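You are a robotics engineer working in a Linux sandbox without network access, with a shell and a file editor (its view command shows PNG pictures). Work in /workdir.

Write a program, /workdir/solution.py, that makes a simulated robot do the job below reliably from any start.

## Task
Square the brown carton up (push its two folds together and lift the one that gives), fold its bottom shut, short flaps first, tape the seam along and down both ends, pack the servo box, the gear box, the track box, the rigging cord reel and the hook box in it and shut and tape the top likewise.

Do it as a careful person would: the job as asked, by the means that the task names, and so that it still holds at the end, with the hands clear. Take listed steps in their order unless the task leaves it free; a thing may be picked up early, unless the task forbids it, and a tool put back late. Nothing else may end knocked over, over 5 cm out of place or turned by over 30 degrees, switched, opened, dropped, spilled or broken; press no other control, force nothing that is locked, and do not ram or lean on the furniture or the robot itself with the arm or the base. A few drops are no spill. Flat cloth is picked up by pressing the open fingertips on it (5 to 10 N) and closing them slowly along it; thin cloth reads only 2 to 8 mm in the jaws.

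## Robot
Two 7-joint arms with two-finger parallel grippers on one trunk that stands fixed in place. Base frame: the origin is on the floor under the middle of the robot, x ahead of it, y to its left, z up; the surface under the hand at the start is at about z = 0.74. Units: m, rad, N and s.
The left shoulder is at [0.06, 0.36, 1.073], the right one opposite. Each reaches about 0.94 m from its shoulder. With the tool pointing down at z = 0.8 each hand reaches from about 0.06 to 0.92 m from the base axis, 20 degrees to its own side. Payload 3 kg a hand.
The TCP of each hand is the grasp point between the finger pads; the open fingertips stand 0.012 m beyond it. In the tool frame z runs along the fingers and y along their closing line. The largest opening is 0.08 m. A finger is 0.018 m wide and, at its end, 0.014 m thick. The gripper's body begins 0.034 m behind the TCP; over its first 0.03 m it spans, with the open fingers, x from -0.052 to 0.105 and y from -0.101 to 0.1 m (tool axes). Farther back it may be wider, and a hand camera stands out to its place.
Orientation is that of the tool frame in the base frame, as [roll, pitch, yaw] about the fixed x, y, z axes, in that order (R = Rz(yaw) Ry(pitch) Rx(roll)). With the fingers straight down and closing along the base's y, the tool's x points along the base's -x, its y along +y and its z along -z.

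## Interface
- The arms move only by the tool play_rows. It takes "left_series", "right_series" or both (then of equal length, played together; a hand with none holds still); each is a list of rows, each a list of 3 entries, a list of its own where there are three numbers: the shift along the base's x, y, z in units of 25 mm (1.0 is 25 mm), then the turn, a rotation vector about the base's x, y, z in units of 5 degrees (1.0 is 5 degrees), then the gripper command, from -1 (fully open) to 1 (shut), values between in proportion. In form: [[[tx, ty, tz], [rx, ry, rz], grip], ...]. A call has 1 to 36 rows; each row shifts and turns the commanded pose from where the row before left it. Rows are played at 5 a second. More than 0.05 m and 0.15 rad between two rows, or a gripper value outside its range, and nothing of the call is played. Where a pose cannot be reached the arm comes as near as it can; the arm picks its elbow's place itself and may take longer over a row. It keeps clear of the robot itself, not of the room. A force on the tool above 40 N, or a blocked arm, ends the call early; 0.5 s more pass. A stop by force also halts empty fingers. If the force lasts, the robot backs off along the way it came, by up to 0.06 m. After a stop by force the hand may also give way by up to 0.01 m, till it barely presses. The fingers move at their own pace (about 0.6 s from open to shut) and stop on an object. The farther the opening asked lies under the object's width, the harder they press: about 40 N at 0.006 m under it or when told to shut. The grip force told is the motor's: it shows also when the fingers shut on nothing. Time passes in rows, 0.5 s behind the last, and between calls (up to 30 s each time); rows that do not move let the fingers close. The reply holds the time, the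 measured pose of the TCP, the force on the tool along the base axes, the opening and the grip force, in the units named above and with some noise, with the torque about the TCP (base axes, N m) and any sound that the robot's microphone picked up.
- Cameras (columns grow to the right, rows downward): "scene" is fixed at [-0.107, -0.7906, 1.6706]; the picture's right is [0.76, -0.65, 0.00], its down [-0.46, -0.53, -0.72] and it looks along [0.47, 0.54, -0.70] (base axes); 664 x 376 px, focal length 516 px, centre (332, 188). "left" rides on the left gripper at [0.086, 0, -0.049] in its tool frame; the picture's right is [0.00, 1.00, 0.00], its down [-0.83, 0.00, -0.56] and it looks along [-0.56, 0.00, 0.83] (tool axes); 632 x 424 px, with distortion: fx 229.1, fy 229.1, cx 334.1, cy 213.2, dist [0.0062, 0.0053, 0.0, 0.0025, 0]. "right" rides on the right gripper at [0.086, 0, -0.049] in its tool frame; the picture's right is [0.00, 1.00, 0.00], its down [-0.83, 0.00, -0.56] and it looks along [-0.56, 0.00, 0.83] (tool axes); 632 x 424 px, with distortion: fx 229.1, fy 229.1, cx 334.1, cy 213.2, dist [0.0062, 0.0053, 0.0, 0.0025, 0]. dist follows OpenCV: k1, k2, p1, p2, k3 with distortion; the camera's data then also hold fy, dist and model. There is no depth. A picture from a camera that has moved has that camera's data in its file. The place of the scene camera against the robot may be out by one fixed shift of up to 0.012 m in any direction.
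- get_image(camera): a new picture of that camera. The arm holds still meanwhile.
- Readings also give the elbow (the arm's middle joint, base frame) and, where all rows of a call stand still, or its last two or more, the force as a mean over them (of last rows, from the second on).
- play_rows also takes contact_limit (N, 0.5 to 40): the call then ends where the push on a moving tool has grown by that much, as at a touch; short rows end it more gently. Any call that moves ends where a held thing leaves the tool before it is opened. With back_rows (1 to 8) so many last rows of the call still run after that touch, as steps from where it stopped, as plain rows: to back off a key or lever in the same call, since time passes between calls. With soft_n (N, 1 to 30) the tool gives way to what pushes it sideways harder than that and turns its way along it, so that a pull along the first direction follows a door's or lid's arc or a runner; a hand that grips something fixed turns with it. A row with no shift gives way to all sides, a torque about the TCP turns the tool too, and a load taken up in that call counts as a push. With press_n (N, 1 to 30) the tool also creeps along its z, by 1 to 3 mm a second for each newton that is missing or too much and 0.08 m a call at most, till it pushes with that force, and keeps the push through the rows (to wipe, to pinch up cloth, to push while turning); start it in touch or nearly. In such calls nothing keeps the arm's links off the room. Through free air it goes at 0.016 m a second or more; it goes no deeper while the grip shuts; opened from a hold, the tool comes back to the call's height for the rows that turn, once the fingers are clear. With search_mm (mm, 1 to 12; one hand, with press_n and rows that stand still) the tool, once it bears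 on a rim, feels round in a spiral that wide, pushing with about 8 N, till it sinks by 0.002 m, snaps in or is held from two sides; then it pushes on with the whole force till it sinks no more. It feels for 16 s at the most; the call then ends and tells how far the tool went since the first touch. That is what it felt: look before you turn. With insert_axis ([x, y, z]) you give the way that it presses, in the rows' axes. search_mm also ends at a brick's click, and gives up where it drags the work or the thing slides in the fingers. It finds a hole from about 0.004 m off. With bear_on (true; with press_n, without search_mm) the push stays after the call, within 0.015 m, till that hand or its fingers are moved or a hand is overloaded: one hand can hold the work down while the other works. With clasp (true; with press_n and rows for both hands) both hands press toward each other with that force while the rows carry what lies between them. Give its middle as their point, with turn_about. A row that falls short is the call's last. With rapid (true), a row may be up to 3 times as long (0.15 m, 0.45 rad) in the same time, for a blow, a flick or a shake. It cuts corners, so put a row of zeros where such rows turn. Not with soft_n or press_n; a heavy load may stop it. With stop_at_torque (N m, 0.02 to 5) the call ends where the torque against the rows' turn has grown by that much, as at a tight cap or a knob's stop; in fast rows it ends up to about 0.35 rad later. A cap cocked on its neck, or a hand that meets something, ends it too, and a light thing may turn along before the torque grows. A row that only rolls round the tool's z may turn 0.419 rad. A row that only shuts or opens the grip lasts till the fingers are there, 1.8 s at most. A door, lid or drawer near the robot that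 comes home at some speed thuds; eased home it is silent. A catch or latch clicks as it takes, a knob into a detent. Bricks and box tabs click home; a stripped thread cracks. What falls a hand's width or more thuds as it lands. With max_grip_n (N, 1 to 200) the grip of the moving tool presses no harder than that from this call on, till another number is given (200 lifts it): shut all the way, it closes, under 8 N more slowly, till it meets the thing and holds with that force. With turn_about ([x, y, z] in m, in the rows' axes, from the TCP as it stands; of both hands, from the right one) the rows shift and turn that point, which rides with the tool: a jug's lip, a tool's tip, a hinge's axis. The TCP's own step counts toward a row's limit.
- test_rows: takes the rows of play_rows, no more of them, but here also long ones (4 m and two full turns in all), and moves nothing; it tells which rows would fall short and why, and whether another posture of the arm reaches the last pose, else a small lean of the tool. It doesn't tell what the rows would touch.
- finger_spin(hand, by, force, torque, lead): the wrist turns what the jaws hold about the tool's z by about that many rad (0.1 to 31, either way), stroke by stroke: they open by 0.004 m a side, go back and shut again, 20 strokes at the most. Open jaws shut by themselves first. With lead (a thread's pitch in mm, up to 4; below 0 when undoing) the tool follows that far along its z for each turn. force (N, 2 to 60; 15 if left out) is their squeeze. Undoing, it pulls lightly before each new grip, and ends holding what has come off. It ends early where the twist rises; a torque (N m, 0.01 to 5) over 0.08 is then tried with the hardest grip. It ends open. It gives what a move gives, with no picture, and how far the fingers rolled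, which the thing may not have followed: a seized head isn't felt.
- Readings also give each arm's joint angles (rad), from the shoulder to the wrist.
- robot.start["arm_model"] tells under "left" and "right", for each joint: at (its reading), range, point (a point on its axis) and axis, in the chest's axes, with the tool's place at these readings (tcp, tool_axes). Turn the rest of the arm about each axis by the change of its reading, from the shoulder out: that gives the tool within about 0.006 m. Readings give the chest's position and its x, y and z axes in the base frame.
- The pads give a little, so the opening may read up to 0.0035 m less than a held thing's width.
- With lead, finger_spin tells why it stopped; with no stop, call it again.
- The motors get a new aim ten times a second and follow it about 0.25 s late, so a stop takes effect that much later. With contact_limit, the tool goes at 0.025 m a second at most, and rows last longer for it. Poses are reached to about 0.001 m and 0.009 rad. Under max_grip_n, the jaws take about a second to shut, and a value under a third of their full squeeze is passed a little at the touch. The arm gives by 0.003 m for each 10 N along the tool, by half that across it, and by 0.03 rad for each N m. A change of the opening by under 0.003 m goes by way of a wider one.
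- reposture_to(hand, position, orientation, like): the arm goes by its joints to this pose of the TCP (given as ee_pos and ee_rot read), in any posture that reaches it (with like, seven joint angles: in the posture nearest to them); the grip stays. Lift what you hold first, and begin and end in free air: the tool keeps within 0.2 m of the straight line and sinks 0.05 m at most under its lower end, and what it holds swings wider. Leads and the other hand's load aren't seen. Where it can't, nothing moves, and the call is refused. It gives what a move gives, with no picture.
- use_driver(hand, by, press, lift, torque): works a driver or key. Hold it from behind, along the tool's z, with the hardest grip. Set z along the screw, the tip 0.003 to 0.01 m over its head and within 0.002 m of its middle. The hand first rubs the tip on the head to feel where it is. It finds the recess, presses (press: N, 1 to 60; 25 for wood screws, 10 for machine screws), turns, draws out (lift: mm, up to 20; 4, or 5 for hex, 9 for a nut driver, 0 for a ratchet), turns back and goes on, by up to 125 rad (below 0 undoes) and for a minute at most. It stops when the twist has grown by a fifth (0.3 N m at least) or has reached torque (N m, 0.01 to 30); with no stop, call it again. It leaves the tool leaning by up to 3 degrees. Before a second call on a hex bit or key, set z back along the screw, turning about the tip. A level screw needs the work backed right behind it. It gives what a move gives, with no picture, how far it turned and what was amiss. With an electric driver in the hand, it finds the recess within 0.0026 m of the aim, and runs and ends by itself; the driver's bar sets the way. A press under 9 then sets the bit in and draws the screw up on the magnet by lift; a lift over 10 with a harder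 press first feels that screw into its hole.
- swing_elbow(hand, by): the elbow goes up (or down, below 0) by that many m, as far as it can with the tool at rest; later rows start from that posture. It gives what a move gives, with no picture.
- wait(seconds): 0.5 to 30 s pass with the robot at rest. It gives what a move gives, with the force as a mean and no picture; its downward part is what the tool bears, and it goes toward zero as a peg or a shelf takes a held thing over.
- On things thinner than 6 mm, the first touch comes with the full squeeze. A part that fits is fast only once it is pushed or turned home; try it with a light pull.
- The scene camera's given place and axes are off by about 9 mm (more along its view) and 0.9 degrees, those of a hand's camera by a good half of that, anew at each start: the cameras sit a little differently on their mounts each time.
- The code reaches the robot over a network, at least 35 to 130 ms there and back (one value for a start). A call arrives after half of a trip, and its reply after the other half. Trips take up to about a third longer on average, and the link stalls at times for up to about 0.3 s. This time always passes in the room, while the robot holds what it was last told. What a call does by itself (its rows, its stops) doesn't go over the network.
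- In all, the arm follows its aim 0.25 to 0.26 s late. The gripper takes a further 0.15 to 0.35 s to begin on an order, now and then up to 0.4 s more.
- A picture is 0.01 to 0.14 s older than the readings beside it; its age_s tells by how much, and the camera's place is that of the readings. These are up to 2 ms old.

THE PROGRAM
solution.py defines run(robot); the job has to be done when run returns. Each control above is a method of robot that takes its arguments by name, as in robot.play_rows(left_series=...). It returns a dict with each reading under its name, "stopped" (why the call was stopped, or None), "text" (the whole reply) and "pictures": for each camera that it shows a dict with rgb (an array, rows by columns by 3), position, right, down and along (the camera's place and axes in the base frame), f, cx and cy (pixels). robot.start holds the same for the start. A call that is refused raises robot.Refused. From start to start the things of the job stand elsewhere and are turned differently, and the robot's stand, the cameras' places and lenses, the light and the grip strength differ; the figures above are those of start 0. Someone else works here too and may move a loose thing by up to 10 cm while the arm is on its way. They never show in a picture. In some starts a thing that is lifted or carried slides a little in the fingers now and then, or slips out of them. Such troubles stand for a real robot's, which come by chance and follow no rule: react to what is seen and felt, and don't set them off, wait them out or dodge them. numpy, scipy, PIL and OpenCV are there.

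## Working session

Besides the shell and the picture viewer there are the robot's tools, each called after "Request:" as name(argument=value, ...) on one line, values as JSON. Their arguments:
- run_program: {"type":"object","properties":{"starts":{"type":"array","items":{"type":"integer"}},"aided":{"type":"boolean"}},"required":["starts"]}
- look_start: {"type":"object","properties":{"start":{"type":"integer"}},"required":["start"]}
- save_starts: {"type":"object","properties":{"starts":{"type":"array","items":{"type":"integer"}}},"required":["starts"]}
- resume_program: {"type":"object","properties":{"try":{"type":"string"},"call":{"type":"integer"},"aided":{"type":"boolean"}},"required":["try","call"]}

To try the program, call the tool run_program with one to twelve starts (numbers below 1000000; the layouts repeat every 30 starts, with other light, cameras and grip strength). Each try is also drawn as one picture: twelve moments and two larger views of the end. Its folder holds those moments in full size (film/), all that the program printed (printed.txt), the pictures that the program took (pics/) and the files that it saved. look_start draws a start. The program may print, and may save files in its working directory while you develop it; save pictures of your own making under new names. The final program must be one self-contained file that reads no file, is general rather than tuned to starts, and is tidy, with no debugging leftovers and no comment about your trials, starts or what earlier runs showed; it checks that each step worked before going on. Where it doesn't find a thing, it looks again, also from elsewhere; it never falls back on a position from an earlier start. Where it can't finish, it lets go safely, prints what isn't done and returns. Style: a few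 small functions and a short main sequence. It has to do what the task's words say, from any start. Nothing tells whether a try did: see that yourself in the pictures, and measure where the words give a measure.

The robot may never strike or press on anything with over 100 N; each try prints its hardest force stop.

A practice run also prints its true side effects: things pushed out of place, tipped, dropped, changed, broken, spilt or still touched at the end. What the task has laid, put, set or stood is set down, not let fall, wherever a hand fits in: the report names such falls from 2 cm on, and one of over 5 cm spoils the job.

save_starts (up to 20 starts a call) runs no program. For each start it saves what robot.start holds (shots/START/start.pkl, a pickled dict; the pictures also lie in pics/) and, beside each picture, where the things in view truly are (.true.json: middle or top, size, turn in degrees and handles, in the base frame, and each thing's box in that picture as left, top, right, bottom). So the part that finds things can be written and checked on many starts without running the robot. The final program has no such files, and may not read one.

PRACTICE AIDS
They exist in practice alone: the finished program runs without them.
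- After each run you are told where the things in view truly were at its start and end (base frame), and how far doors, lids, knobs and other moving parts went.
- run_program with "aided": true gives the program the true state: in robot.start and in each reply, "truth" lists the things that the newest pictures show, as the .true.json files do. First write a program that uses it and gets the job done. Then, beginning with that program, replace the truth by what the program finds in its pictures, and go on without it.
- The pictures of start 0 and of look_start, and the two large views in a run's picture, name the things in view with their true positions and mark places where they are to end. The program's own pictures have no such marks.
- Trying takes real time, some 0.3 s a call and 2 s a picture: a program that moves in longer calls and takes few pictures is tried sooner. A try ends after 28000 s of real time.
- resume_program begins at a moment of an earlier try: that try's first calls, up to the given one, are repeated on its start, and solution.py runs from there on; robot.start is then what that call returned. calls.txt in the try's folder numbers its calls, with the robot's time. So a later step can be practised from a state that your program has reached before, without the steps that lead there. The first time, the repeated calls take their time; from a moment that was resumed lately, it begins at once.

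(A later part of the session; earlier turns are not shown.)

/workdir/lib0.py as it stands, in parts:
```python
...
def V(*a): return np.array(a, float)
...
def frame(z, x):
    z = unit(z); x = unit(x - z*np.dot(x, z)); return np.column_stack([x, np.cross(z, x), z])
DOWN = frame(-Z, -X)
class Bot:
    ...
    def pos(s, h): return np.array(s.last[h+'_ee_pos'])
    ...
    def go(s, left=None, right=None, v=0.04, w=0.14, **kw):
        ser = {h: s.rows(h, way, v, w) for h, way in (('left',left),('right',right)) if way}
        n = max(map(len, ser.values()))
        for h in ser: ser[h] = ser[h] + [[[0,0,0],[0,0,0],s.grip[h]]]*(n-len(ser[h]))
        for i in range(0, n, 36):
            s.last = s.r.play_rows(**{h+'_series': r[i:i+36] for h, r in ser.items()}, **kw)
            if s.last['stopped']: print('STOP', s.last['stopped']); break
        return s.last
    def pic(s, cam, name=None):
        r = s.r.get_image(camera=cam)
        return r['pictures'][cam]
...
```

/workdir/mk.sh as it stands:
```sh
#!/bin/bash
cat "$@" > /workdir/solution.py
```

View /workdir/v/b.png

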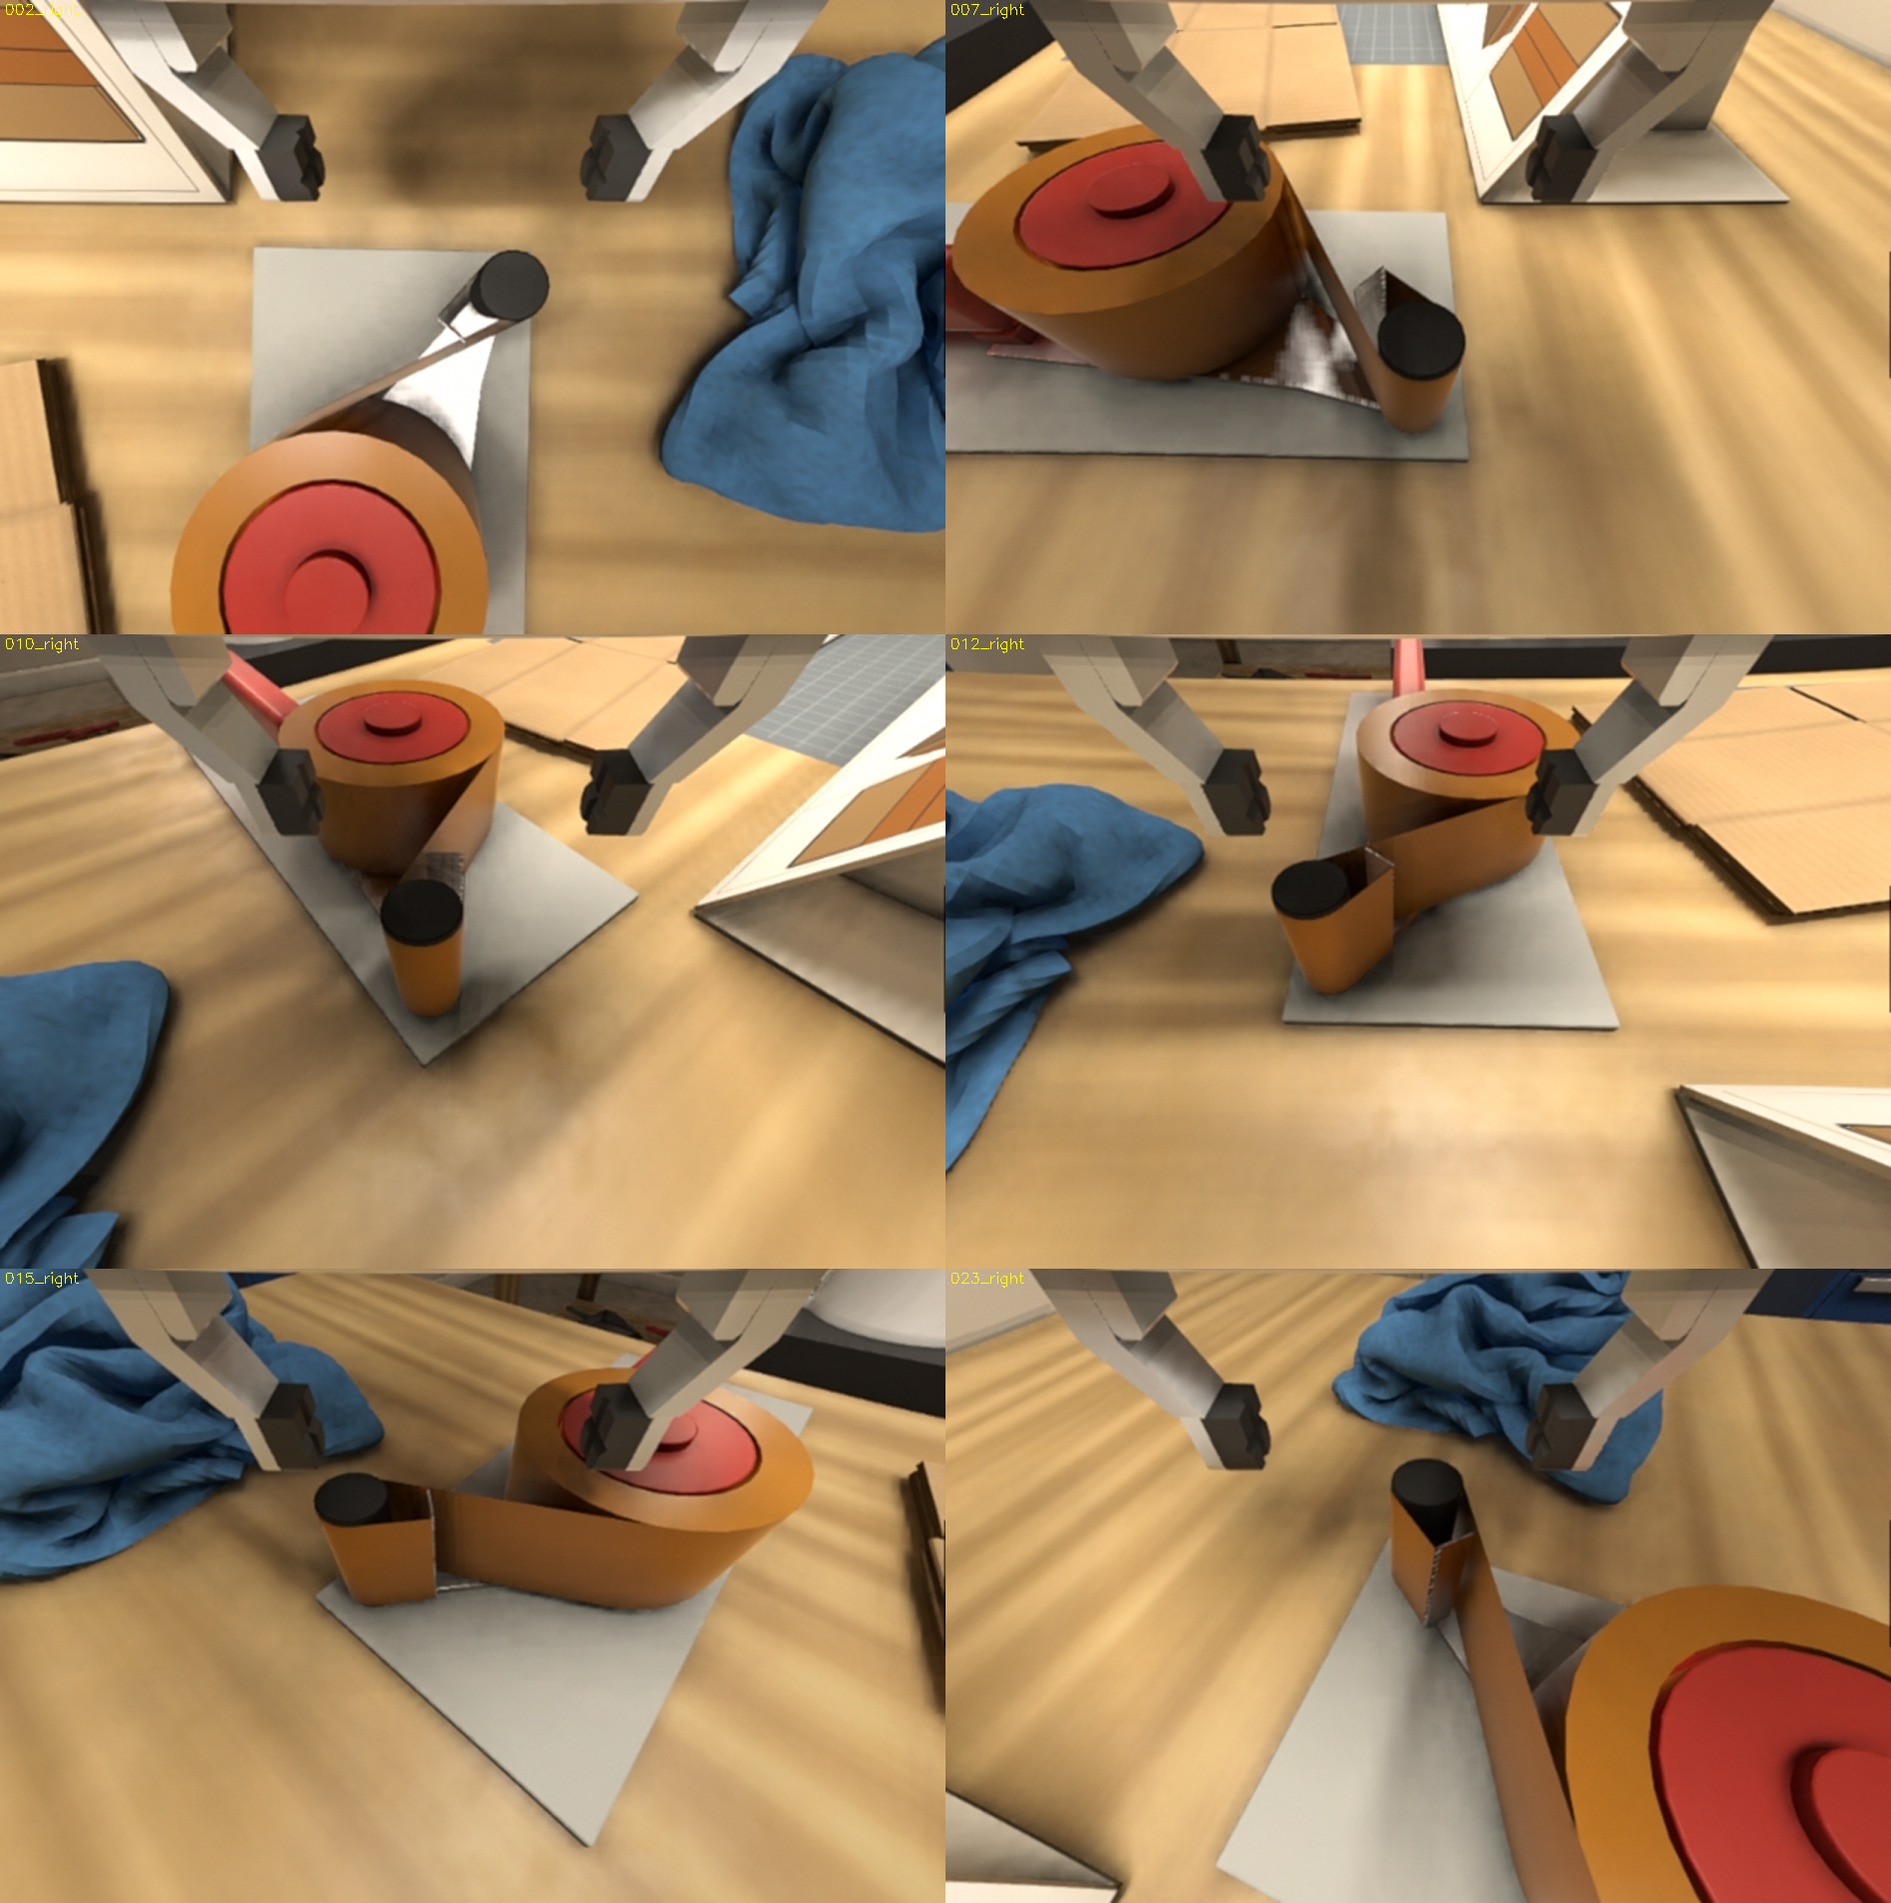

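```bash
cd /workdir; cat > geo.py <<'E'
import numpy as np, cv2, json
def load(f):
    f=f[:-4] if f.endswith('.png') else f
    c=json.load(open(f+'.json')); c={k:(np.array(v) if isinstance(v,list) else v) for k,v in c.items()}
    c['rgb']=cv2.imread(f+'.png')[:,:,::-1]; return c
def project(c,P):
    d=np.asarray(P,float)-c['position']; z=d@c['along']; x=d@c['right']/z; y=d@c['down']/z
    if 'dist' in c:
        k1,k2,p1,p2,k3=c['dist']; r2=x*x+y*y; k=1+k1*r2+k2*r2**2+k3*r2**3
        x,y=x*k+2*p1*x*y+p2*(r2+2*x*x), y*k+p1*(r2+2*y*y)+2*p2*x*y
    return np.stack([c['cx']+c['f']*x, c['cy']+c.get('fy',c['f'])*y],-1)
def ray(c,uv):
    K=np.array([[c['f'],0,c['cx']],[0,c.get('fy',c['f']),c['cy']],[0,0,1]])
    n=cv2.undistortPoints(np.array(uv,float).reshape(-1,1,2),K,np.array(c.get('dist',np.zeros(5)),float)).reshape(-1,2)
    return n[:,:1]*c['right']+n[:,1:]*c['down']+c['along']
def onz(c,uv,z):
    r=ray(c,uv); return c['position']+r*((z-c['position'][2])/r[:,2:])
def ortho(c,x0,x1,y0,y1,z,res=0.0003,grid=0.01):
    xs=np.arange(x1,x0,-res); ys=np.arange(y1,y0,-res)
    P=np.stack(list(np.meshgrid(xs,ys,indexing='ij'))+[np.full((len(xs),len(ys)),z)],-1)
    uv=project(c,P).astype(np.float32)
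    im=cv2.remap(np.ascontiguousarray(c['rgb'][:,:,::-1]),uv[...,0],uv[...,1],cv2.INTER_CUBIC)
    if grid:
        o=im.copy()
        for x in np.arange(np.ceil(x0/grid),x1/grid)*grid:
            r=int(round((x1-x)/res)); cv2.line(o,(0,r),(im.shape[1],r),(255,255,0),1); cv2.putText(im,'%.2f'%x,(0,r),0,.4,(0,0,0),1)
        for y in np.arange(np.ceil(y0/grid),y1/grid)*grid:
            r=int(round((y1-y)/res)); cv2.line(o,(r,0),(r,im.shape[0]),(255,255,0),1); cv2.putText(im,'%d'%round(y*100),(r,12),0,.4,(0,0,0),1)
        im=cv2.addWeighted(im,.75,o,.25,0)
    return im
E
python3 -c "
from geo import *
P='runs/004_start0/pics/'
a=ortho(load(P+'002_right'),.5,.64,-.54,-.42,.80,0.0002)
b=ortho(load(P+'012_right'),.5,.64,-.54,-.42,.80,0.0002)
c=ortho(load(P+'007_right'),.5,.64,-.54,-.42,.80,0.0002)
cv2.imwrite('v/a.png',np.hstack([a,b,c]))
cv2.imwrite('v/b.png',np.hstack([ortho(load(P+'005_right'),.29,.64,-.55,-.38,z,0.0003) for z in (.80,.79)]+[ortho(load('runs/003_start0/pics/013_right'),.29,.64,-.55,-.38,.79,0.0003)]))
"
```

```text
(no output)
```

View /workdir/v/a.png

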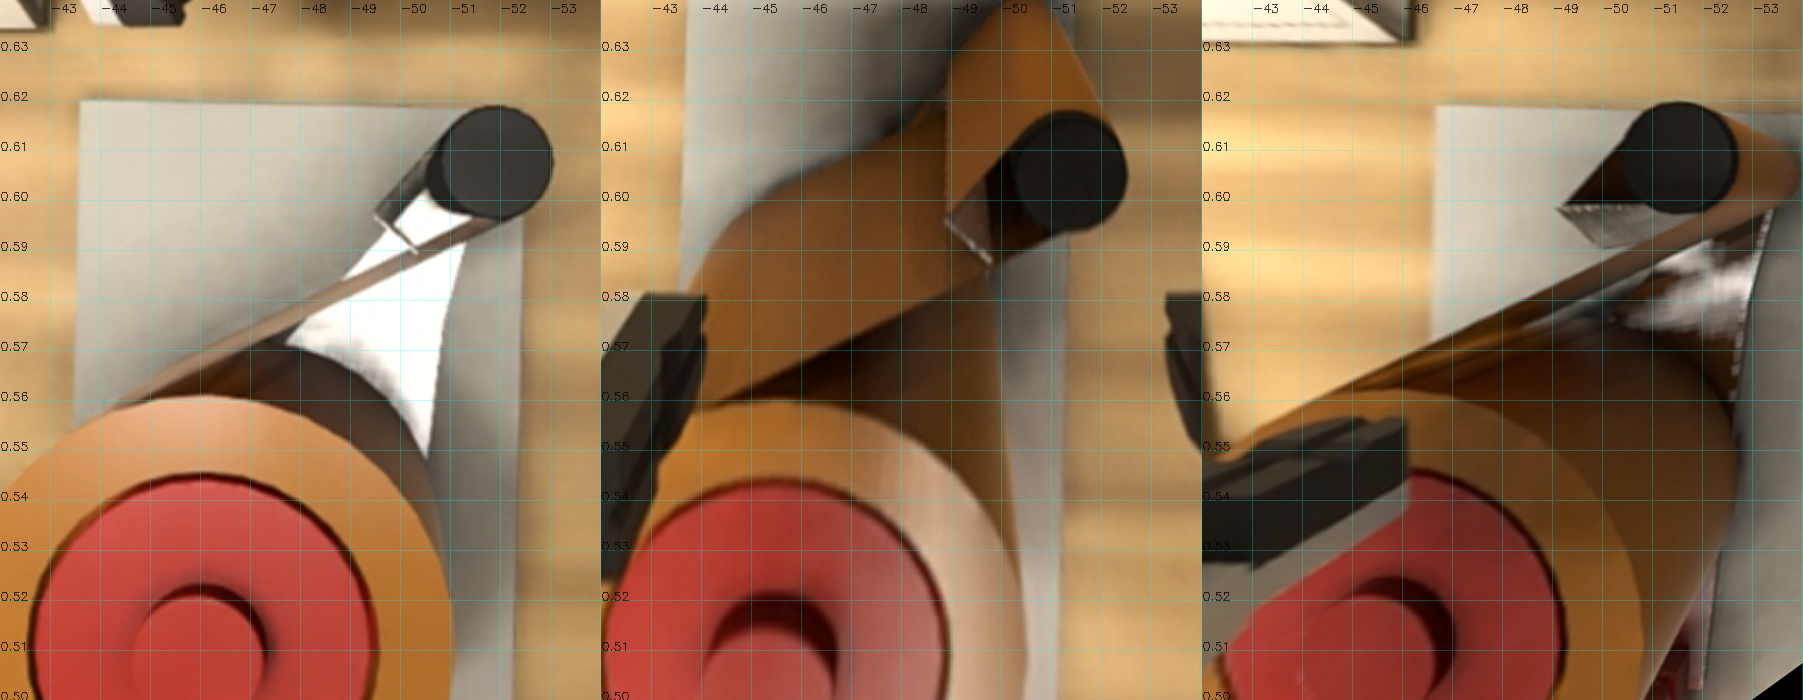

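View /workdir/v/b.png

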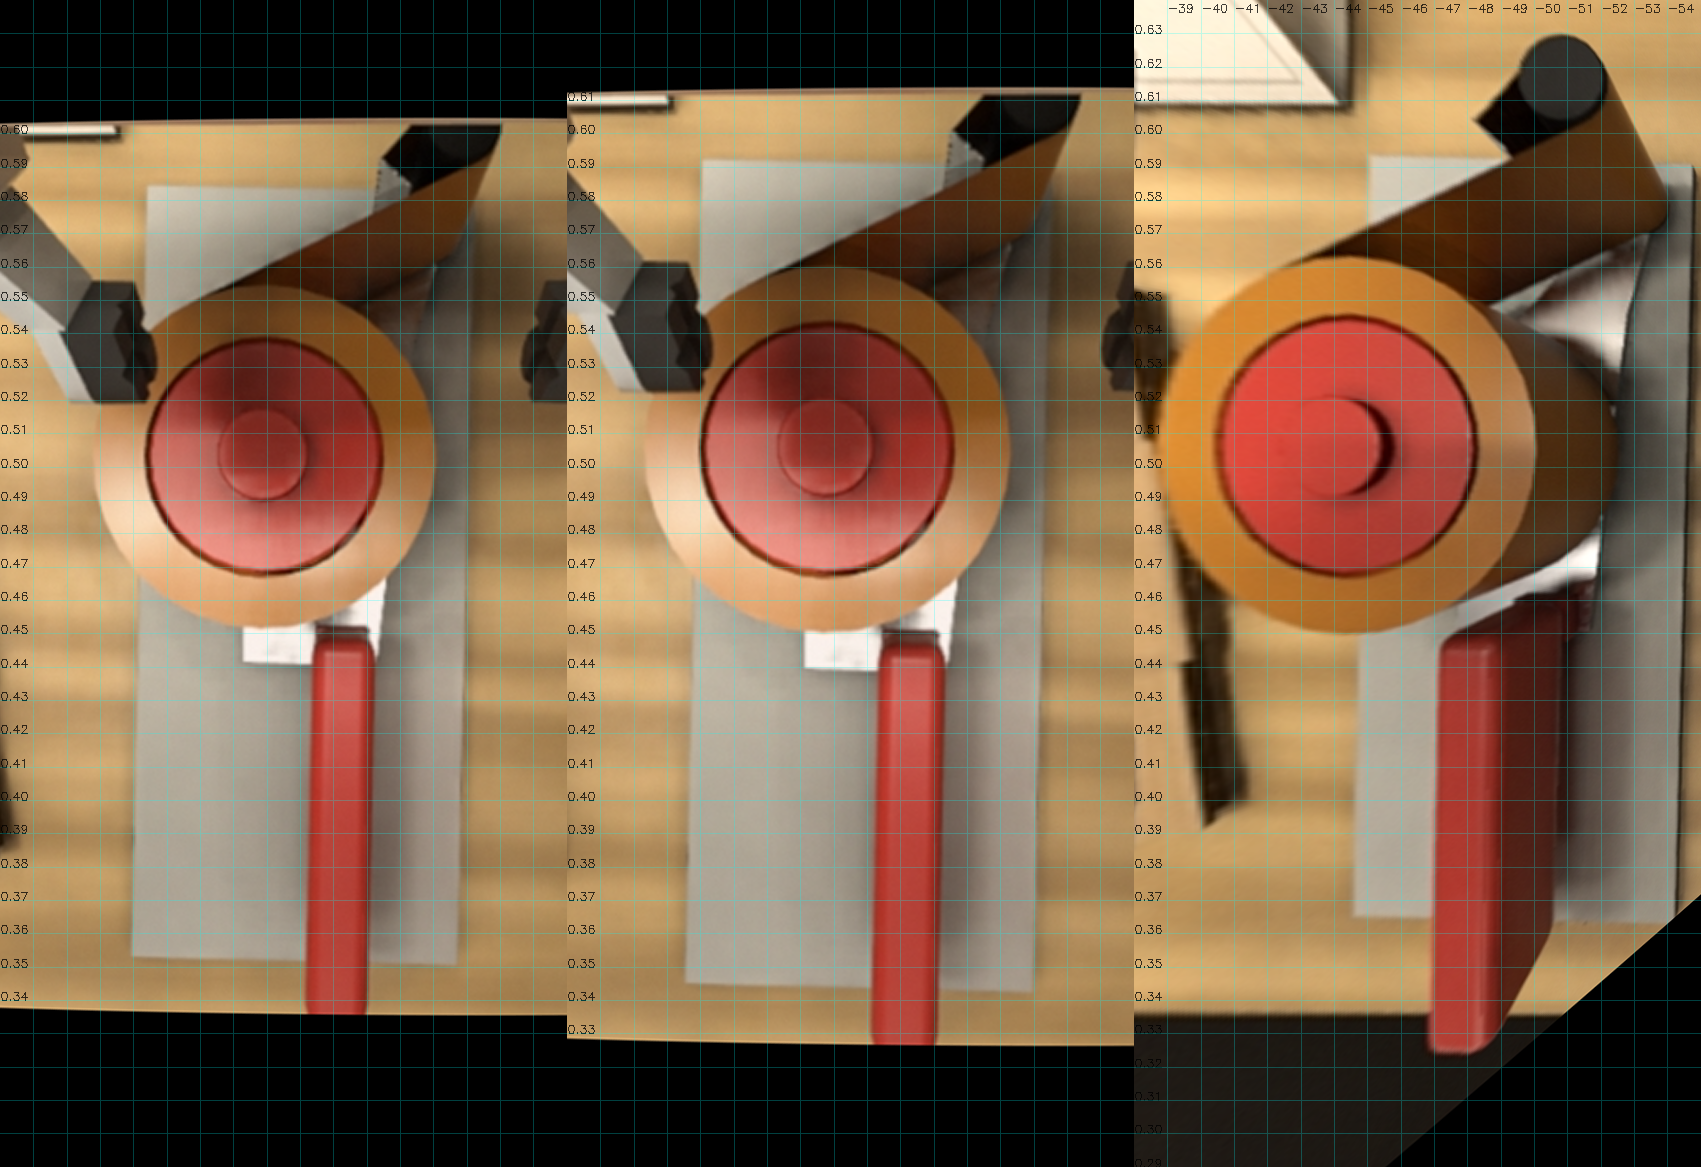

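```bash
cd /workdir; cat > dbg.py <<'E'
def tr(b, tag='', pic=None):
    r = b.r.get_image(camera=pic) if pic else b.last
    T = {t['name']: t for t in r.get('truth', [])}
    c = T.get('brown carton', {})
    s = ' '.join('%s=%s' % (n[13:].replace(' flap','').replace('bottom','B').replace('top','T').replace(' wall','W').replace(' ',''), t['now']) for n, t in sorted(T.items()) if 'now' in t)
    print('[%s] t=%.1f' % (tag, b.last['time']), c.get('centre'), c.get('yaw'), c.get('tilt'), s, '| FL', b.last['left_force'], 'FR', b.last['right_force'])
    return T
E
cat > e1.py <<'E'
def run(robot):
    b = Bot(robot)
    T={t['name']:t for t in robot.start['truth']}
    c=V(*T['brown carton']['centre']); c[2]=.74; a=np.radians(T['brown carton']['yaw'])
    u=-V(np.cos(a),np.sin(a),0); w=np.cross(u,Z)
    p0=b.pos('right')
    for rows in ([[[0,-1.6,0],[0,0,0],-1]]*3, [[[0,0,0],[0,0,0],-1]],[[[0,0,0],[0,0,0],-1]],[[[0,1.6,0],[0,0,0],-1]]*3,[[[0,0,0],[0,0,0],-1]],[[[0,0,0],[0,0,0],-1]]*3):
        b.last=robot.play_rows(right_series=rows); print(b.pos('right')-p0, b.last['time'])
    RL=frame(-Z,u); RR=frame(-Z,-u)
    L=c+u*(.1+.009+.004); Rr=c-u*(.244+.009+.006)
    b.go(left=[(L+Z*.12,RL,0)],right=[(Rr+Z*.12,RR,0)])
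    b.go(left=[(L+Z*.014,RL)],right=[(Rr+Z*.014,RR)],v=.02)
    print(b.last['text'])
    tr(b,'down','scene')
    r=.146
    for th in [5,10,15,20,25,30,40,50]:
        t=np.radians(th)
        b.go(right=[(c-u*(.1+r*np.cos(t)+.007)+Z*(.014+.14*(np.sin(t)-np.sin(np.radians(5)))),RR)],v=.005)
        tr(b,th,'scene' if th in(10,30,50) else None)
    b.go(right=[(b.pos('right')-u*.07,RR)],v=.01)
    tr(b,'rel','scene')
    b.last=robot.wait(seconds=5); tr(b,'5s','left')
E
./mk.sh lib0.py dbg.py e1.py
```

```text
(no output)
```

Request:
run_program(starts=[3], aided=true)

```text
start 3: the program ran to its end; ended at 29 s after 24 calls; force stops 0; side effects: none; picture: runs/005_start3/film.png
truly, at the start (base frame, m): brown carton middle [0.478, -0.088, 0.742], turned -89.0 degrees; servo box middle [0.428, 0.194, 0.759], turned -87.0 degrees; brown carton inside top [0.438, -0.088, 0.813], turned -89.0 degrees; gear box middle [0.427, 0.094, 0.758], turned -96.0 degrees; track box middle [0.338, 0.187, 0.76], turned -94.0 degrees; rigging cord reel middle [0.337, 0.085, 0.76], turned 89.0 degrees; hook box middle [0.514, 0.128, 0.761], turned -85.0 degrees; brown carton back wall middle [0.479, -0.228, 0.751], turned to 178.0 degrees (shut 90.0, open 0.0); yellow duster middle [0.585, 0.359, 0.756]; brown carton back top flap middle [0.56, -0.227, 0.751], turned to 0.0 degrees (shut 90.0, open 0.0); blue bench towel middle [0.445, 0.39, 0.756]; brown carton right wall middle [0.479, -0.258, 0.744], turned to 2.0 degrees (shut 90.0, open 0.0); brown carton right top flap middle [0.557, -0.257, 0.744], turned to -0.0 degrees (shut 90.0, open 0.0); goods board middle [0.422, 0.144, 0.743], turned -91.0 degrees; brown carton back bottom flap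 middle [0.398, -0.228, 0.751], turned to 0.0 degrees (shut 90.0, open 0.0); brown carton right bottom flap middle [0.402, -0.258, 0.744], turned to -0.0 degrees (shut 90.0, open 0.0)
truly, at the end (base frame, m): brown carton middle [0.478, -0.088, 0.742], turned -89.0 degrees; brown carton inside top [0.438, -0.088, 0.813], turned -89.0 degrees; gear box middle [0.427, 0.094, 0.758], turned -96.0 degrees; track box middle [0.338, 0.187, 0.76], turned -94.0 degrees; rigging cord reel middle [0.337, 0.085, 0.76], turned 89.0 degrees; hook box middle [0.514, 0.128, 0.761], turned -85.0 degrees; brown carton left wall middle [0.477, -0.058, 0.748], turned to 2.0 degrees (shut 90.0, open 0.0); brown carton left bottom flap middle [0.4, -0.058, 0.748], turned to 0.0 degrees (shut 90.0, open 0.0); brown carton left top flap middle [0.555, -0.057, 0.748], turned to 0.0 degrees (shut 90.0, open 0.0); goods board middle [0.422, 0.144, 0.743], turned -91.0 degrees; red tape gun middle [0.485, -0.473, 0.775], turned -1.0 degrees; brown carton front bottom flap middle [0.396, -0.088, 0.742], turned to 0.0 degrees (shut 90.0, open 0.0); brown carton front top flap middle [0.559, -0.087, 0.742], turned to 0.0 degrees (shut 90.0, open 0.0); brown carton right wall middle [0.479, -0.258, 0.744], turned to 2.0 degrees (shut 90.0, open 0.0); tape gun board middle [0.483, -0.473, 0.743], turned -91.0 degrees; brown carton right top flap middle [0.557, -0.257, 0.744], turned to -0.0 degrees (shut 90.0, open 0.0)
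truly, parts that move: brown carton back wall turns from 90 (shut) to 0 (open) degrees: 178 at the start, 178 to 178 on the way, 178 at the end; brown carton back top flap turns from 90 (shut) to 0 (open) degrees: 0 at the start, 0 to 0 on the way, 0 at the end; brown carton right wall turns from 90 (shut) to 0 (open) degrees: 2 at the start, 2 to 2 on the way, 2 at the end; brown carton right top flap turns from 90 (shut) to 0 (open) degrees: -0 at the start, -0 to -0 on the way, -0 at the end; brown carton back bottom flap turns from 90 (shut) to 0 (open) degrees: 0 at the start, 0 to 0 on the way, 0 at the end; brown carton right bottom flap turns from 90 (shut) to 0 (open) degrees: -0 at the start, -0 to -0 on the way, -0 at the end; brown carton left wall turns from 90 (shut) to 0 (open) degrees: 2 at the start, 2 to 2 on the way, 2 at the end; brown carton left bottom flap turns from 90 (shut) to 0 (open) degrees: 0 at the start, 0 to 0 on the way, 0 at the end
e: [0.03, 0.04, 0.0]
left_opening: 0.0401
left_finger_force: 0.1
left_joint angles: [0.438, 0.583, 0.199, 2.231, -0.307, 0.353, -0.66]
left_elbow: [0.2723, 0.2441, 1.2934]
right_ee_pos: [0.4825, -0.349, 0.7538]
right_ee_rot: [-3.14, -0.001, -1.55]
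right_force: [0.4, -0.9, -0.7]
right_wrist_torque: [0.04, 0.02, -0.02]
right_opening: 0.0402
right_finger_force: 0.0
right_joint angles: [0.07, 0.408, -0.026, 2.599, 0.079, 0.131, -1.623]
right_elbow: [0.2621, -0.3463, 1.3297]
left joints allow a turn about the tool's z of: [3.491, -3.665]
right joints allow a turn about the tool's z of: [4.538, -2.967]
chest position: [0.0002, -0.0002, 1.0729]
chest axes: [[1.0, 0.0, -0.0002], [0.0, 1.0, 0.0], [0.0002, 0.0, 1.0]]
[down] t=10.7 [0.478, -0.088, 0.742] -89.0 0 backW=178.0 frontB=0.0 frontT=0.0 leftB=0.0 leftT=0.0 leftW=2.0 | FL [0.4, 0.3, -0.7] FR [0.4, -0.9, -0.7]
[5] t=11.7 [0.478, -0.088, 0.742] -89.0 0 backB=0.0 backT=0.0 backW=178.0 leftB=0.0 leftT=0.0 leftW=2.0 | FL [-0.5, 0.0, 0.4] FR [0.5, -0.5, 0.0]
[10] t=12.9 [0.478, -0.088, 0.742] -89.0 0 backW=178.0 leftB=0.0 leftT=0.0 leftW=2.0 rightB=-0.0 rightT=-0.0 rightW=2.0 | FL [-0.6, -0.2, 0.7] FR [0.0, -0.3, 0.4]
[15] t=14.1 [0.478, -0.088, 0.742] -89.0 0 backW=178.0 leftB=0.0 leftT=0.0 leftW=2.0 rightB=-0.0 rightT=-0.0 rightW=2.0 | FL [0.2, 0.6, -0.3] FR [-0.4, 0.0, 0.2]
[20] t=15.3 [0.478, -0.088, 0.742] -89.0 0 backT=0.0 backW=178.0 leftB=0.0 leftT=0.0 leftW=2.0 rightB=-0.0 rightT=-0.0 rightW=2.0 | FL [-0.5, 0.0, 0.4] FR [0.0, -0.7, 0.3]
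[25] t=16.4 [0.478, -0.088, 0.742] -89.0 0 backT=0.0 backW=178.0 leftB=0.0 leftT=0.0 leftW=2.0 rightB=-0.0 rightT=-0.0 rightW=2.0 | FL [-0.3, 0.0, 0.7] FR [-0.1, 0.3, -0.6]
[30] t=17.6 [0.478, -0.088, 0.742] -89.0 0 backT=0.0 backW=178.0 leftB=0.0 leftT=0.0 leftW=2.0 rightB=-0.0 rightT=-0.0 rightW=2.0 | FL [0.1, 0.1, -0.6] FR [-0.1, -0.1, 0.4]
[40] t=19.5 [0.478, -0.088, 0.742] -89.0 0 backW=178.0 frontB=0.0 leftB=0.0 leftT=0.0 leftW=2.0 rightB=-0.0 rightT=-0.0 rightW=2.0 | FL [1.0, 1.3, 0.2] FR [-0.6, 1.5, 0.1]
[50] t=21.0 [0.478, -0.088, 0.742] -89.0 0 backW=178.0 frontB=0.0 leftB=0.0 leftT=0.0 leftW=2.0 rightB=-0.0 rightT=-0.0 rightW=2.0 | FL [-0.1, 0.4, 0.0] FR [-0.4, 0.4, 0.2]
[rel] t=23.1 [0.478, -0.088, 0.742] -89.0 0 frontB=0.0 frontT=0.0 leftB=0.0 leftT=0.0 leftW=2.0 rightW=2.0 | FL [0.3, 0.2, 0.0] FR [0.1, -0.2, 0.9]
[5s] t=28.7 [0.478, -0.088, 0.742] -89.0 0 frontB=0.0 frontT=0.0 leftB=0.0 leftT=0.0 leftW=2.0 rightW=2.0 | FL [0.2, 0.0, -0.9] FR [0.4, -0.3, -0.6]
```

```bash
cd /workdir; head -8 runs/005_start3/printed.txt
cat > e1.py <<'E'
def run(robot):
    b = Bot(robot)
    T={t['name']:t for t in robot.start['truth']}
    c=V(*T['brown carton']['centre']); c[2]=.74; a=np.radians(T['brown carton']['yaw'])
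    u=-V(np.cos(a),np.sin(a),0); w=np.cross(u,Z)
    loc=lambda h:((b.pos(h)-c)@np.column_stack([u,w,Z])).round(4)
    RL=frame(-Z,u); RR=frame(-Z,-u)
    L=c+u*(.1+.009+.004); Rr=c-u*(.244+.009+.006)
    b.go(left=[(L+Z*.12,RL,0)],right=[(Rr+Z*.12,RR,0)])
    b.go(left=[(L+Z*.014,RL)],right=[(Rr+Z*.014,RR)],v=.02)
    b.go(right=[(b.pos('right')+u*.03,RR)],v=.002,contact_limit=3)
    print(loc('left'),loc('right'));tr(b,'touch','scene')
    p=b.pos('right'); th0=2
    for th in [5,8,12,16,20,25,30,40,50]:
        t=np.radians(th)
        b.go(right=[(p+u*(.001+.145*(1-np.cos(t)))+Z*(.145*(np.sin(t)-np.sin(np.radians(th0)))),RR)],v=.004)
        print(loc('left'),loc('right'))
        tr(b,th,'scene' if th in(12,30,50) else None)
    b.go(right=[(b.pos('right')-u*.07,RR)],v=.01)
    tr(b,'rel','scene')
    b.last=robot.wait(seconds=5); tr(b,'5s','left')
E
./mk.sh lib0.py dbg.py e1.py
cat > p.sh <<'E'
#!/bin/bash
cat $(ls -d /workdir/runs/* | tail -1)/printed.txt
E
chmod +x p.sh
```

```text
[-0.0013 -0.1191 -0.0002] 1.2
[-0.0012 -0.1189  0.    ] 2.0
[-0.0012 -0.1188 -0.0001] 2.7
[-0.0028  0.0014  0.0014] 3.9
[-0.0028  0.0014  0.0014] 4.7
[-0.0028  0.0014  0.0014] 5.8
time: 10.7
left_ee_pos: [0.4746, 0.0266, 0.7524]
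```

Request:
run_program(starts=[3], aided=true)

```text
start 3: the program ran to its end; ended at 28 s after 20 calls; force stops 1, the hardest at 44 N; side effects: none; picture: runs/006_start3/film.png
truly, at the start (base frame, m): brown carton middle [0.478, -0.088, 0.742], turned -89.0 degrees; servo box middle [0.428, 0.194, 0.759], turned -87.0 degrees; brown carton inside top [0.438, -0.088, 0.813], turned -89.0 degrees; gear box middle [0.427, 0.094, 0.758], turned -96.0 degrees; track box middle [0.338, 0.187, 0.76], turned -94.0 degrees; rigging cord reel middle [0.337, 0.085, 0.76], turned 89.0 degrees; hook box middle [0.514, 0.128, 0.761], turned -85.0 degrees; brown carton back wall middle [0.479, -0.228, 0.751], turned to 178.0 degrees (shut 90.0, open 0.0); yellow duster middle [0.585, 0.359, 0.756]; brown carton back top flap middle [0.56, -0.227, 0.751], turned to 0.0 degrees (shut 90.0, open 0.0); blue bench towel middle [0.445, 0.39, 0.756]; brown carton right wall middle [0.479, -0.258, 0.744], turned to 2.0 degrees (shut 90.0, open 0.0); brown carton right top flap middle [0.557, -0.257, 0.744], turned to -0.0 degrees (shut 90.0, open 0.0); goods board middle [0.422, 0.144, 0.743], turned -91.0 degrees; brown carton back bottom flap middle [0.398, -0.228, 0.751], turned to 0.0 degrees (shut 90.0, open 0.0); brown carton right bottom flap middle [0.402, -0.258, 0.744], turned to -0.0 degrees (shut 90.0, open 0.0)
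truly, at the end (base frame, m): brown carton middle [0.477, -0.074, 0.742], turned -89.0 degrees; brown carton inside top [0.438, -0.075, 0.814], turned -89.0 degrees; gear box middle [0.427, 0.096, 0.758], turned -95.0 degrees; track box middle [0.337, 0.188, 0.76], turned -93.0 degrees; rigging cord reel middle [0.337, 0.086, 0.76], turned 90.0 degrees; hook box middle [0.514, 0.131, 0.761], turned -84.0 degrees; brown carton left wall middle [0.477, -0.044, 0.748], turned to 2.0 degrees (shut 90.0, open 0.0); brown carton left top flap middle [0.554, -0.043, 0.748], turned to 0.0 degrees (shut 90.0, open 0.0); brown carton left bottom flap middle [0.399, -0.045, 0.748], turned to 0.0 degrees (shut 90.0, open 0.0); goods board middle [0.422, 0.146, 0.743], turned -90.0 degrees; brown carton front top flap middle [0.558, -0.073, 0.742], turned to -0.0 degrees (shut 90.0, open 0.0); brown carton front bottom flap middle [0.396, -0.075, 0.742], turned to -0.0 degrees (shut 90.0, open 0.0); red tape gun middle [0.485, -0.473, 0.775], turned -1.0 degrees; brown carton right wall middle [0.479, -0.245, 0.744], turned to 2.0 degrees (shut 90.0, open 0.0); tape gun board middle [0.483, -0.473, 0.743], turned -91.0 degrees; brown carton right top flap middle [0.557, -0.243, 0.744], turned to 0.1 degrees (shut 90.0, open 0.0)
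truly, parts that move: brown carton back wall turns from 90 (shut) to 0 (open) degrees: 178 at the start, 178 to 178 on the way, 178 at the end; brown carton back top flap turns from 90 (shut) to 0 (open) degrees: 0 at the start, 0 to 0 on the way, 0 at the end; brown carton right wall turns from 90 (shut) to 0 (open) degrees: 2 at the start, 2 to 2 on the way, 2 at the end; brown carton right top flap turns from 90 (shut) to 0 (open) degrees: -0 at the start, -0 to 0.1 on the way, 0.1 at the end; brown carton back bottom flap turns from 90 (shut) to 0 (open) degrees: 0 at the start, 0 to 0 on the way, 0 at the end; brown carton right bottom flap turns from 90 (shut) to 0 (open) degrees: -0 at the start, -0 to -0 on the way, -0 at the end; brown carton left wall turns from 90 (shut) to 0 (open) degrees: 2 at the start, 2 to 2 on the way, 2 at the end; brown carton left bottom flap turns from 90 (shut) to 0 (open) degrees: 0 at the start, 0 to 0 on the way, 0 at the end
-0.5, -0.9, 0.1]
[ 0.1126 -0.0007  0.014 ] [-0.2444  0.0017  0.0206]
[5] t=8.3 [0.477, -0.084, 0.744] -89.0 1 backT=0.0 backW=178.0 frontT=0.0 leftB=0.0 leftT=0.0 leftW=2.0 rightB=-0.0 rightW=2.0 | FL [0.0, 1.6, -0.2] FR [0.0, -1.8, -0.9]
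[ 0.1135 -0.0007  0.0141] [-0.2437  0.0015  0.0283]
[8] t=9.3 [0.477, -0.083, 0.746] -89.0 2 backT=0.0 backW=178.0 frontT=0.0 leftB=0.0 leftT=0.0 leftW=2.0 rightB=-0.0 rightW=2.0 | FL [0.0, 4.1, -0.4] FR [-0.4, -3.7, 0.7]
[ 0.1148 -0.0004  0.0142] [-0.2412  0.0021  0.0397]
[12] t=10.5 [0.477, -0.082, 0.749] -89.0 4 backT=0.0 backW=178.0 frontT=0.0 leftB=0.0 leftT=0.0 leftW=2.0 rightB=-0.0 rightW=2.0 | FL [-0.2, 7.1, 1.3] FR [0.7, -8.2, 0.4]
[ 0.1153 -0.0004  0.0142] [-0.2402  0.0015  0.0466]
[16] t=11.7 [0.477, -0.081, 0.751] -89.0 6 backT=0.0 backW=178.0 frontT=0.0 leftB=0.0 leftT=0.0 leftW=2.0 rightB=-0.0 rightW=2.0 | FL [-0.5, 8.9, 1.0] FR [0.8, -9.8, 0.5]
[ 0.1169 -0.0004  0.0138] [-0.2369  0.0019  0.0587]
[20] t=13.1 [0.477, -0.079, 0.755] -89.0 8 backT=0.0 backW=178.0 frontT=0.0 leftB=0.0 leftT=0.0 leftW=2.0 rightB=-0.0 rightW=2.0 | FL [-1.5, 12.3, 1.9] FR [1.8, -13.8, 2.0]
[ 0.1186 -0.0002  0.0139] [-0.2334  0.0007  0.0697]
[25] t=14.4 [0.477, -0.077, 0.758] -89.0 10 backT=0.0 backW=178.0 frontT=0.0 leftB=0.0 leftT=0.0 leftW=2.0 rightB=-0.0 rightW=2.0 | FL [-2.0, 17.0, 2.8] FR [1.2, -19.5, 3.7]
[0.1217 0.0003 0.0137] [-0.228   0.0022  0.0814]
[30] t=15.8 [0.477, -0.073, 0.762] -89.0 12 backW=178.0 frontT=0.0 leftB=0.0 leftT=0.0 leftW=2.0 rightB=-0.0 rightT=-0.0 rightW=2.0 | FL [-1.7, 24.4, 5.1] FR [0.5, -31.3, 6.2]
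STOP stopped in row 5 (right hand): the force on the tool passed its limit at 44 N (the readings are from after the stop); the commanded pose is now the measured one
[0.1227 0.0001 0.0137] [-0.2231  0.0025  0.0908]
[40] t=17.3 [0.477, -0.074, 0.742] -89.0 0 backW=178.0 frontB=-0.0 frontT=-0.0 leftB=0.0 leftT=0.0 leftW=2.0 rightT=0.1 rightW=2.0 | FL [-0.2, -0.6, 0.1] FR [0.3, 0.5, -0.3]
[0.1235 0.0005 0.0137] [-0.1936  0.0023  0.1211]
[50] t=20.1 [0.477, -0.074, 0.742] -89.0 0 backW=178.0 frontB=-0.0 frontT=-0.0 leftB=0.0 leftT=0.0 leftW=2.0 rightT=0.1 rightW=2.0 | FL [-0.2, 0.1, 0.1] FR [0.5, -0.4, 0.3]
[rel] t=22.1 [0.477, -0.074, 0.742] -89.0 0 frontB=-0.0 frontT=-0.0 leftB=0.0 leftT=0.0 leftW=2.0 rightW=2.0 | FL [0.2, -0.8, -0.5] FR [0.5, -0.1, 0.7]
[5s] t=27.7 [0.477, -0.074, 0.742] -89.0 0 frontB=-0.0 frontT=-0.0 leftB=0.0 leftT=0.0 leftW=2.0 rightW=2.0 | FL [-0.7, -0.6, -0.2] FR [-0.2, -0.9, -0.3]
```

```bash
cd /workdir; cat >> dbg.py <<'E'
def which(robot):
    T={t['name']:t for t in robot.start['truth']}
    p=V(*T['brown carton back wall']['pivot'][:2])
    L=[(.462,-.322),(.426,-.317),(.433,-.334),(.48,-.328),(.458,-.382),(.474,-.426),(.466,-.43),(.481,-.428),(.421,-.327),(.394,-.415),(.497,-.375),(.493,-.383),(.564,-.428),(.518,-.33),(.627,-.42),(.455,-.323),(.519,-.321),(.544,-.331),(.591,-.416),(.494,-.431),(.616,-.431),(.459,-.37),(.675,-.361),(.515,-.376),(.447,-.326),(.599,-.427),(.58,-.274),(.431,-.377),(.42,-.263),(.43,-.325)]
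    return int(np.argmin(np.linalg.norm(np.array(L)-p,axis=1)))
E
cat > e1.py <<'E'
def run(robot):
    b = Bot(robot); k=which(robot)
    T={t['name']:t for t in robot.start['truth']}
    c=V(*T['brown carton']['centre']); c[2]=.74; a=np.radians(T['brown carton']['yaw'])
    u=-V(np.cos(a),np.sin(a),0); w=np.cross(u,Z)
    loc=lambda h:((b.pos(h)-c)@np.column_stack([u,w,Z])).round(4)
    RL=frame(-Z,u); RR=frame(-Z,-u)
    L=c+u*(.1+.009+.004); Rr=c-u*(.244+.009+.006)
    if k==3:
        b.go(right=[(c-u*.24+Z*.1,DOWN),(c-u*.24-w*.05+Z*.03,DOWN)]); b.pic('right')
        b.go(right=[(c-u*.24+Z*.1,DOWN)])
    b.go(left=[(L+Z*.12,RL,0)],right=[(Rr+Z*.12,RR,0)])
    b.go(left=[(L+Z*.014,RL)],right=[(Rr+Z*.014,RR)],v=.02)
    b.go(right=[(b.pos('right')+u*.03,RR)],v=.002,contact_limit=3)
    print(loc('left'),loc('right'));tr(b,'touch','scene'); b.pic('left'); b.pic('right')
    def st(l,r,tag=''):
        b.last=robot.play_rows(left_series=[[list(l/.025),[0,0,0],0]]*2,right_series=[[list(r/.025),[0,0,0],0]]*2)
        print(loc('left'),loc('right'),b.last['stopped']); tr(b,tag)
    O=V(0,0,0)
    for i in range(4 if k!=11 else 2): st(-u*.0005,u*.0007,'push')
    for i in range(6):
        if k==3: st(O,Z*.001,'liftR')
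        if k==4: st(Z*.002,O,'liftL')
        if k==11: st(Z*.002,Z*.002,'both')
    b.pic('scene')
E
./mk.sh lib0.py dbg.py e1.py
```

```text
(no output)
```

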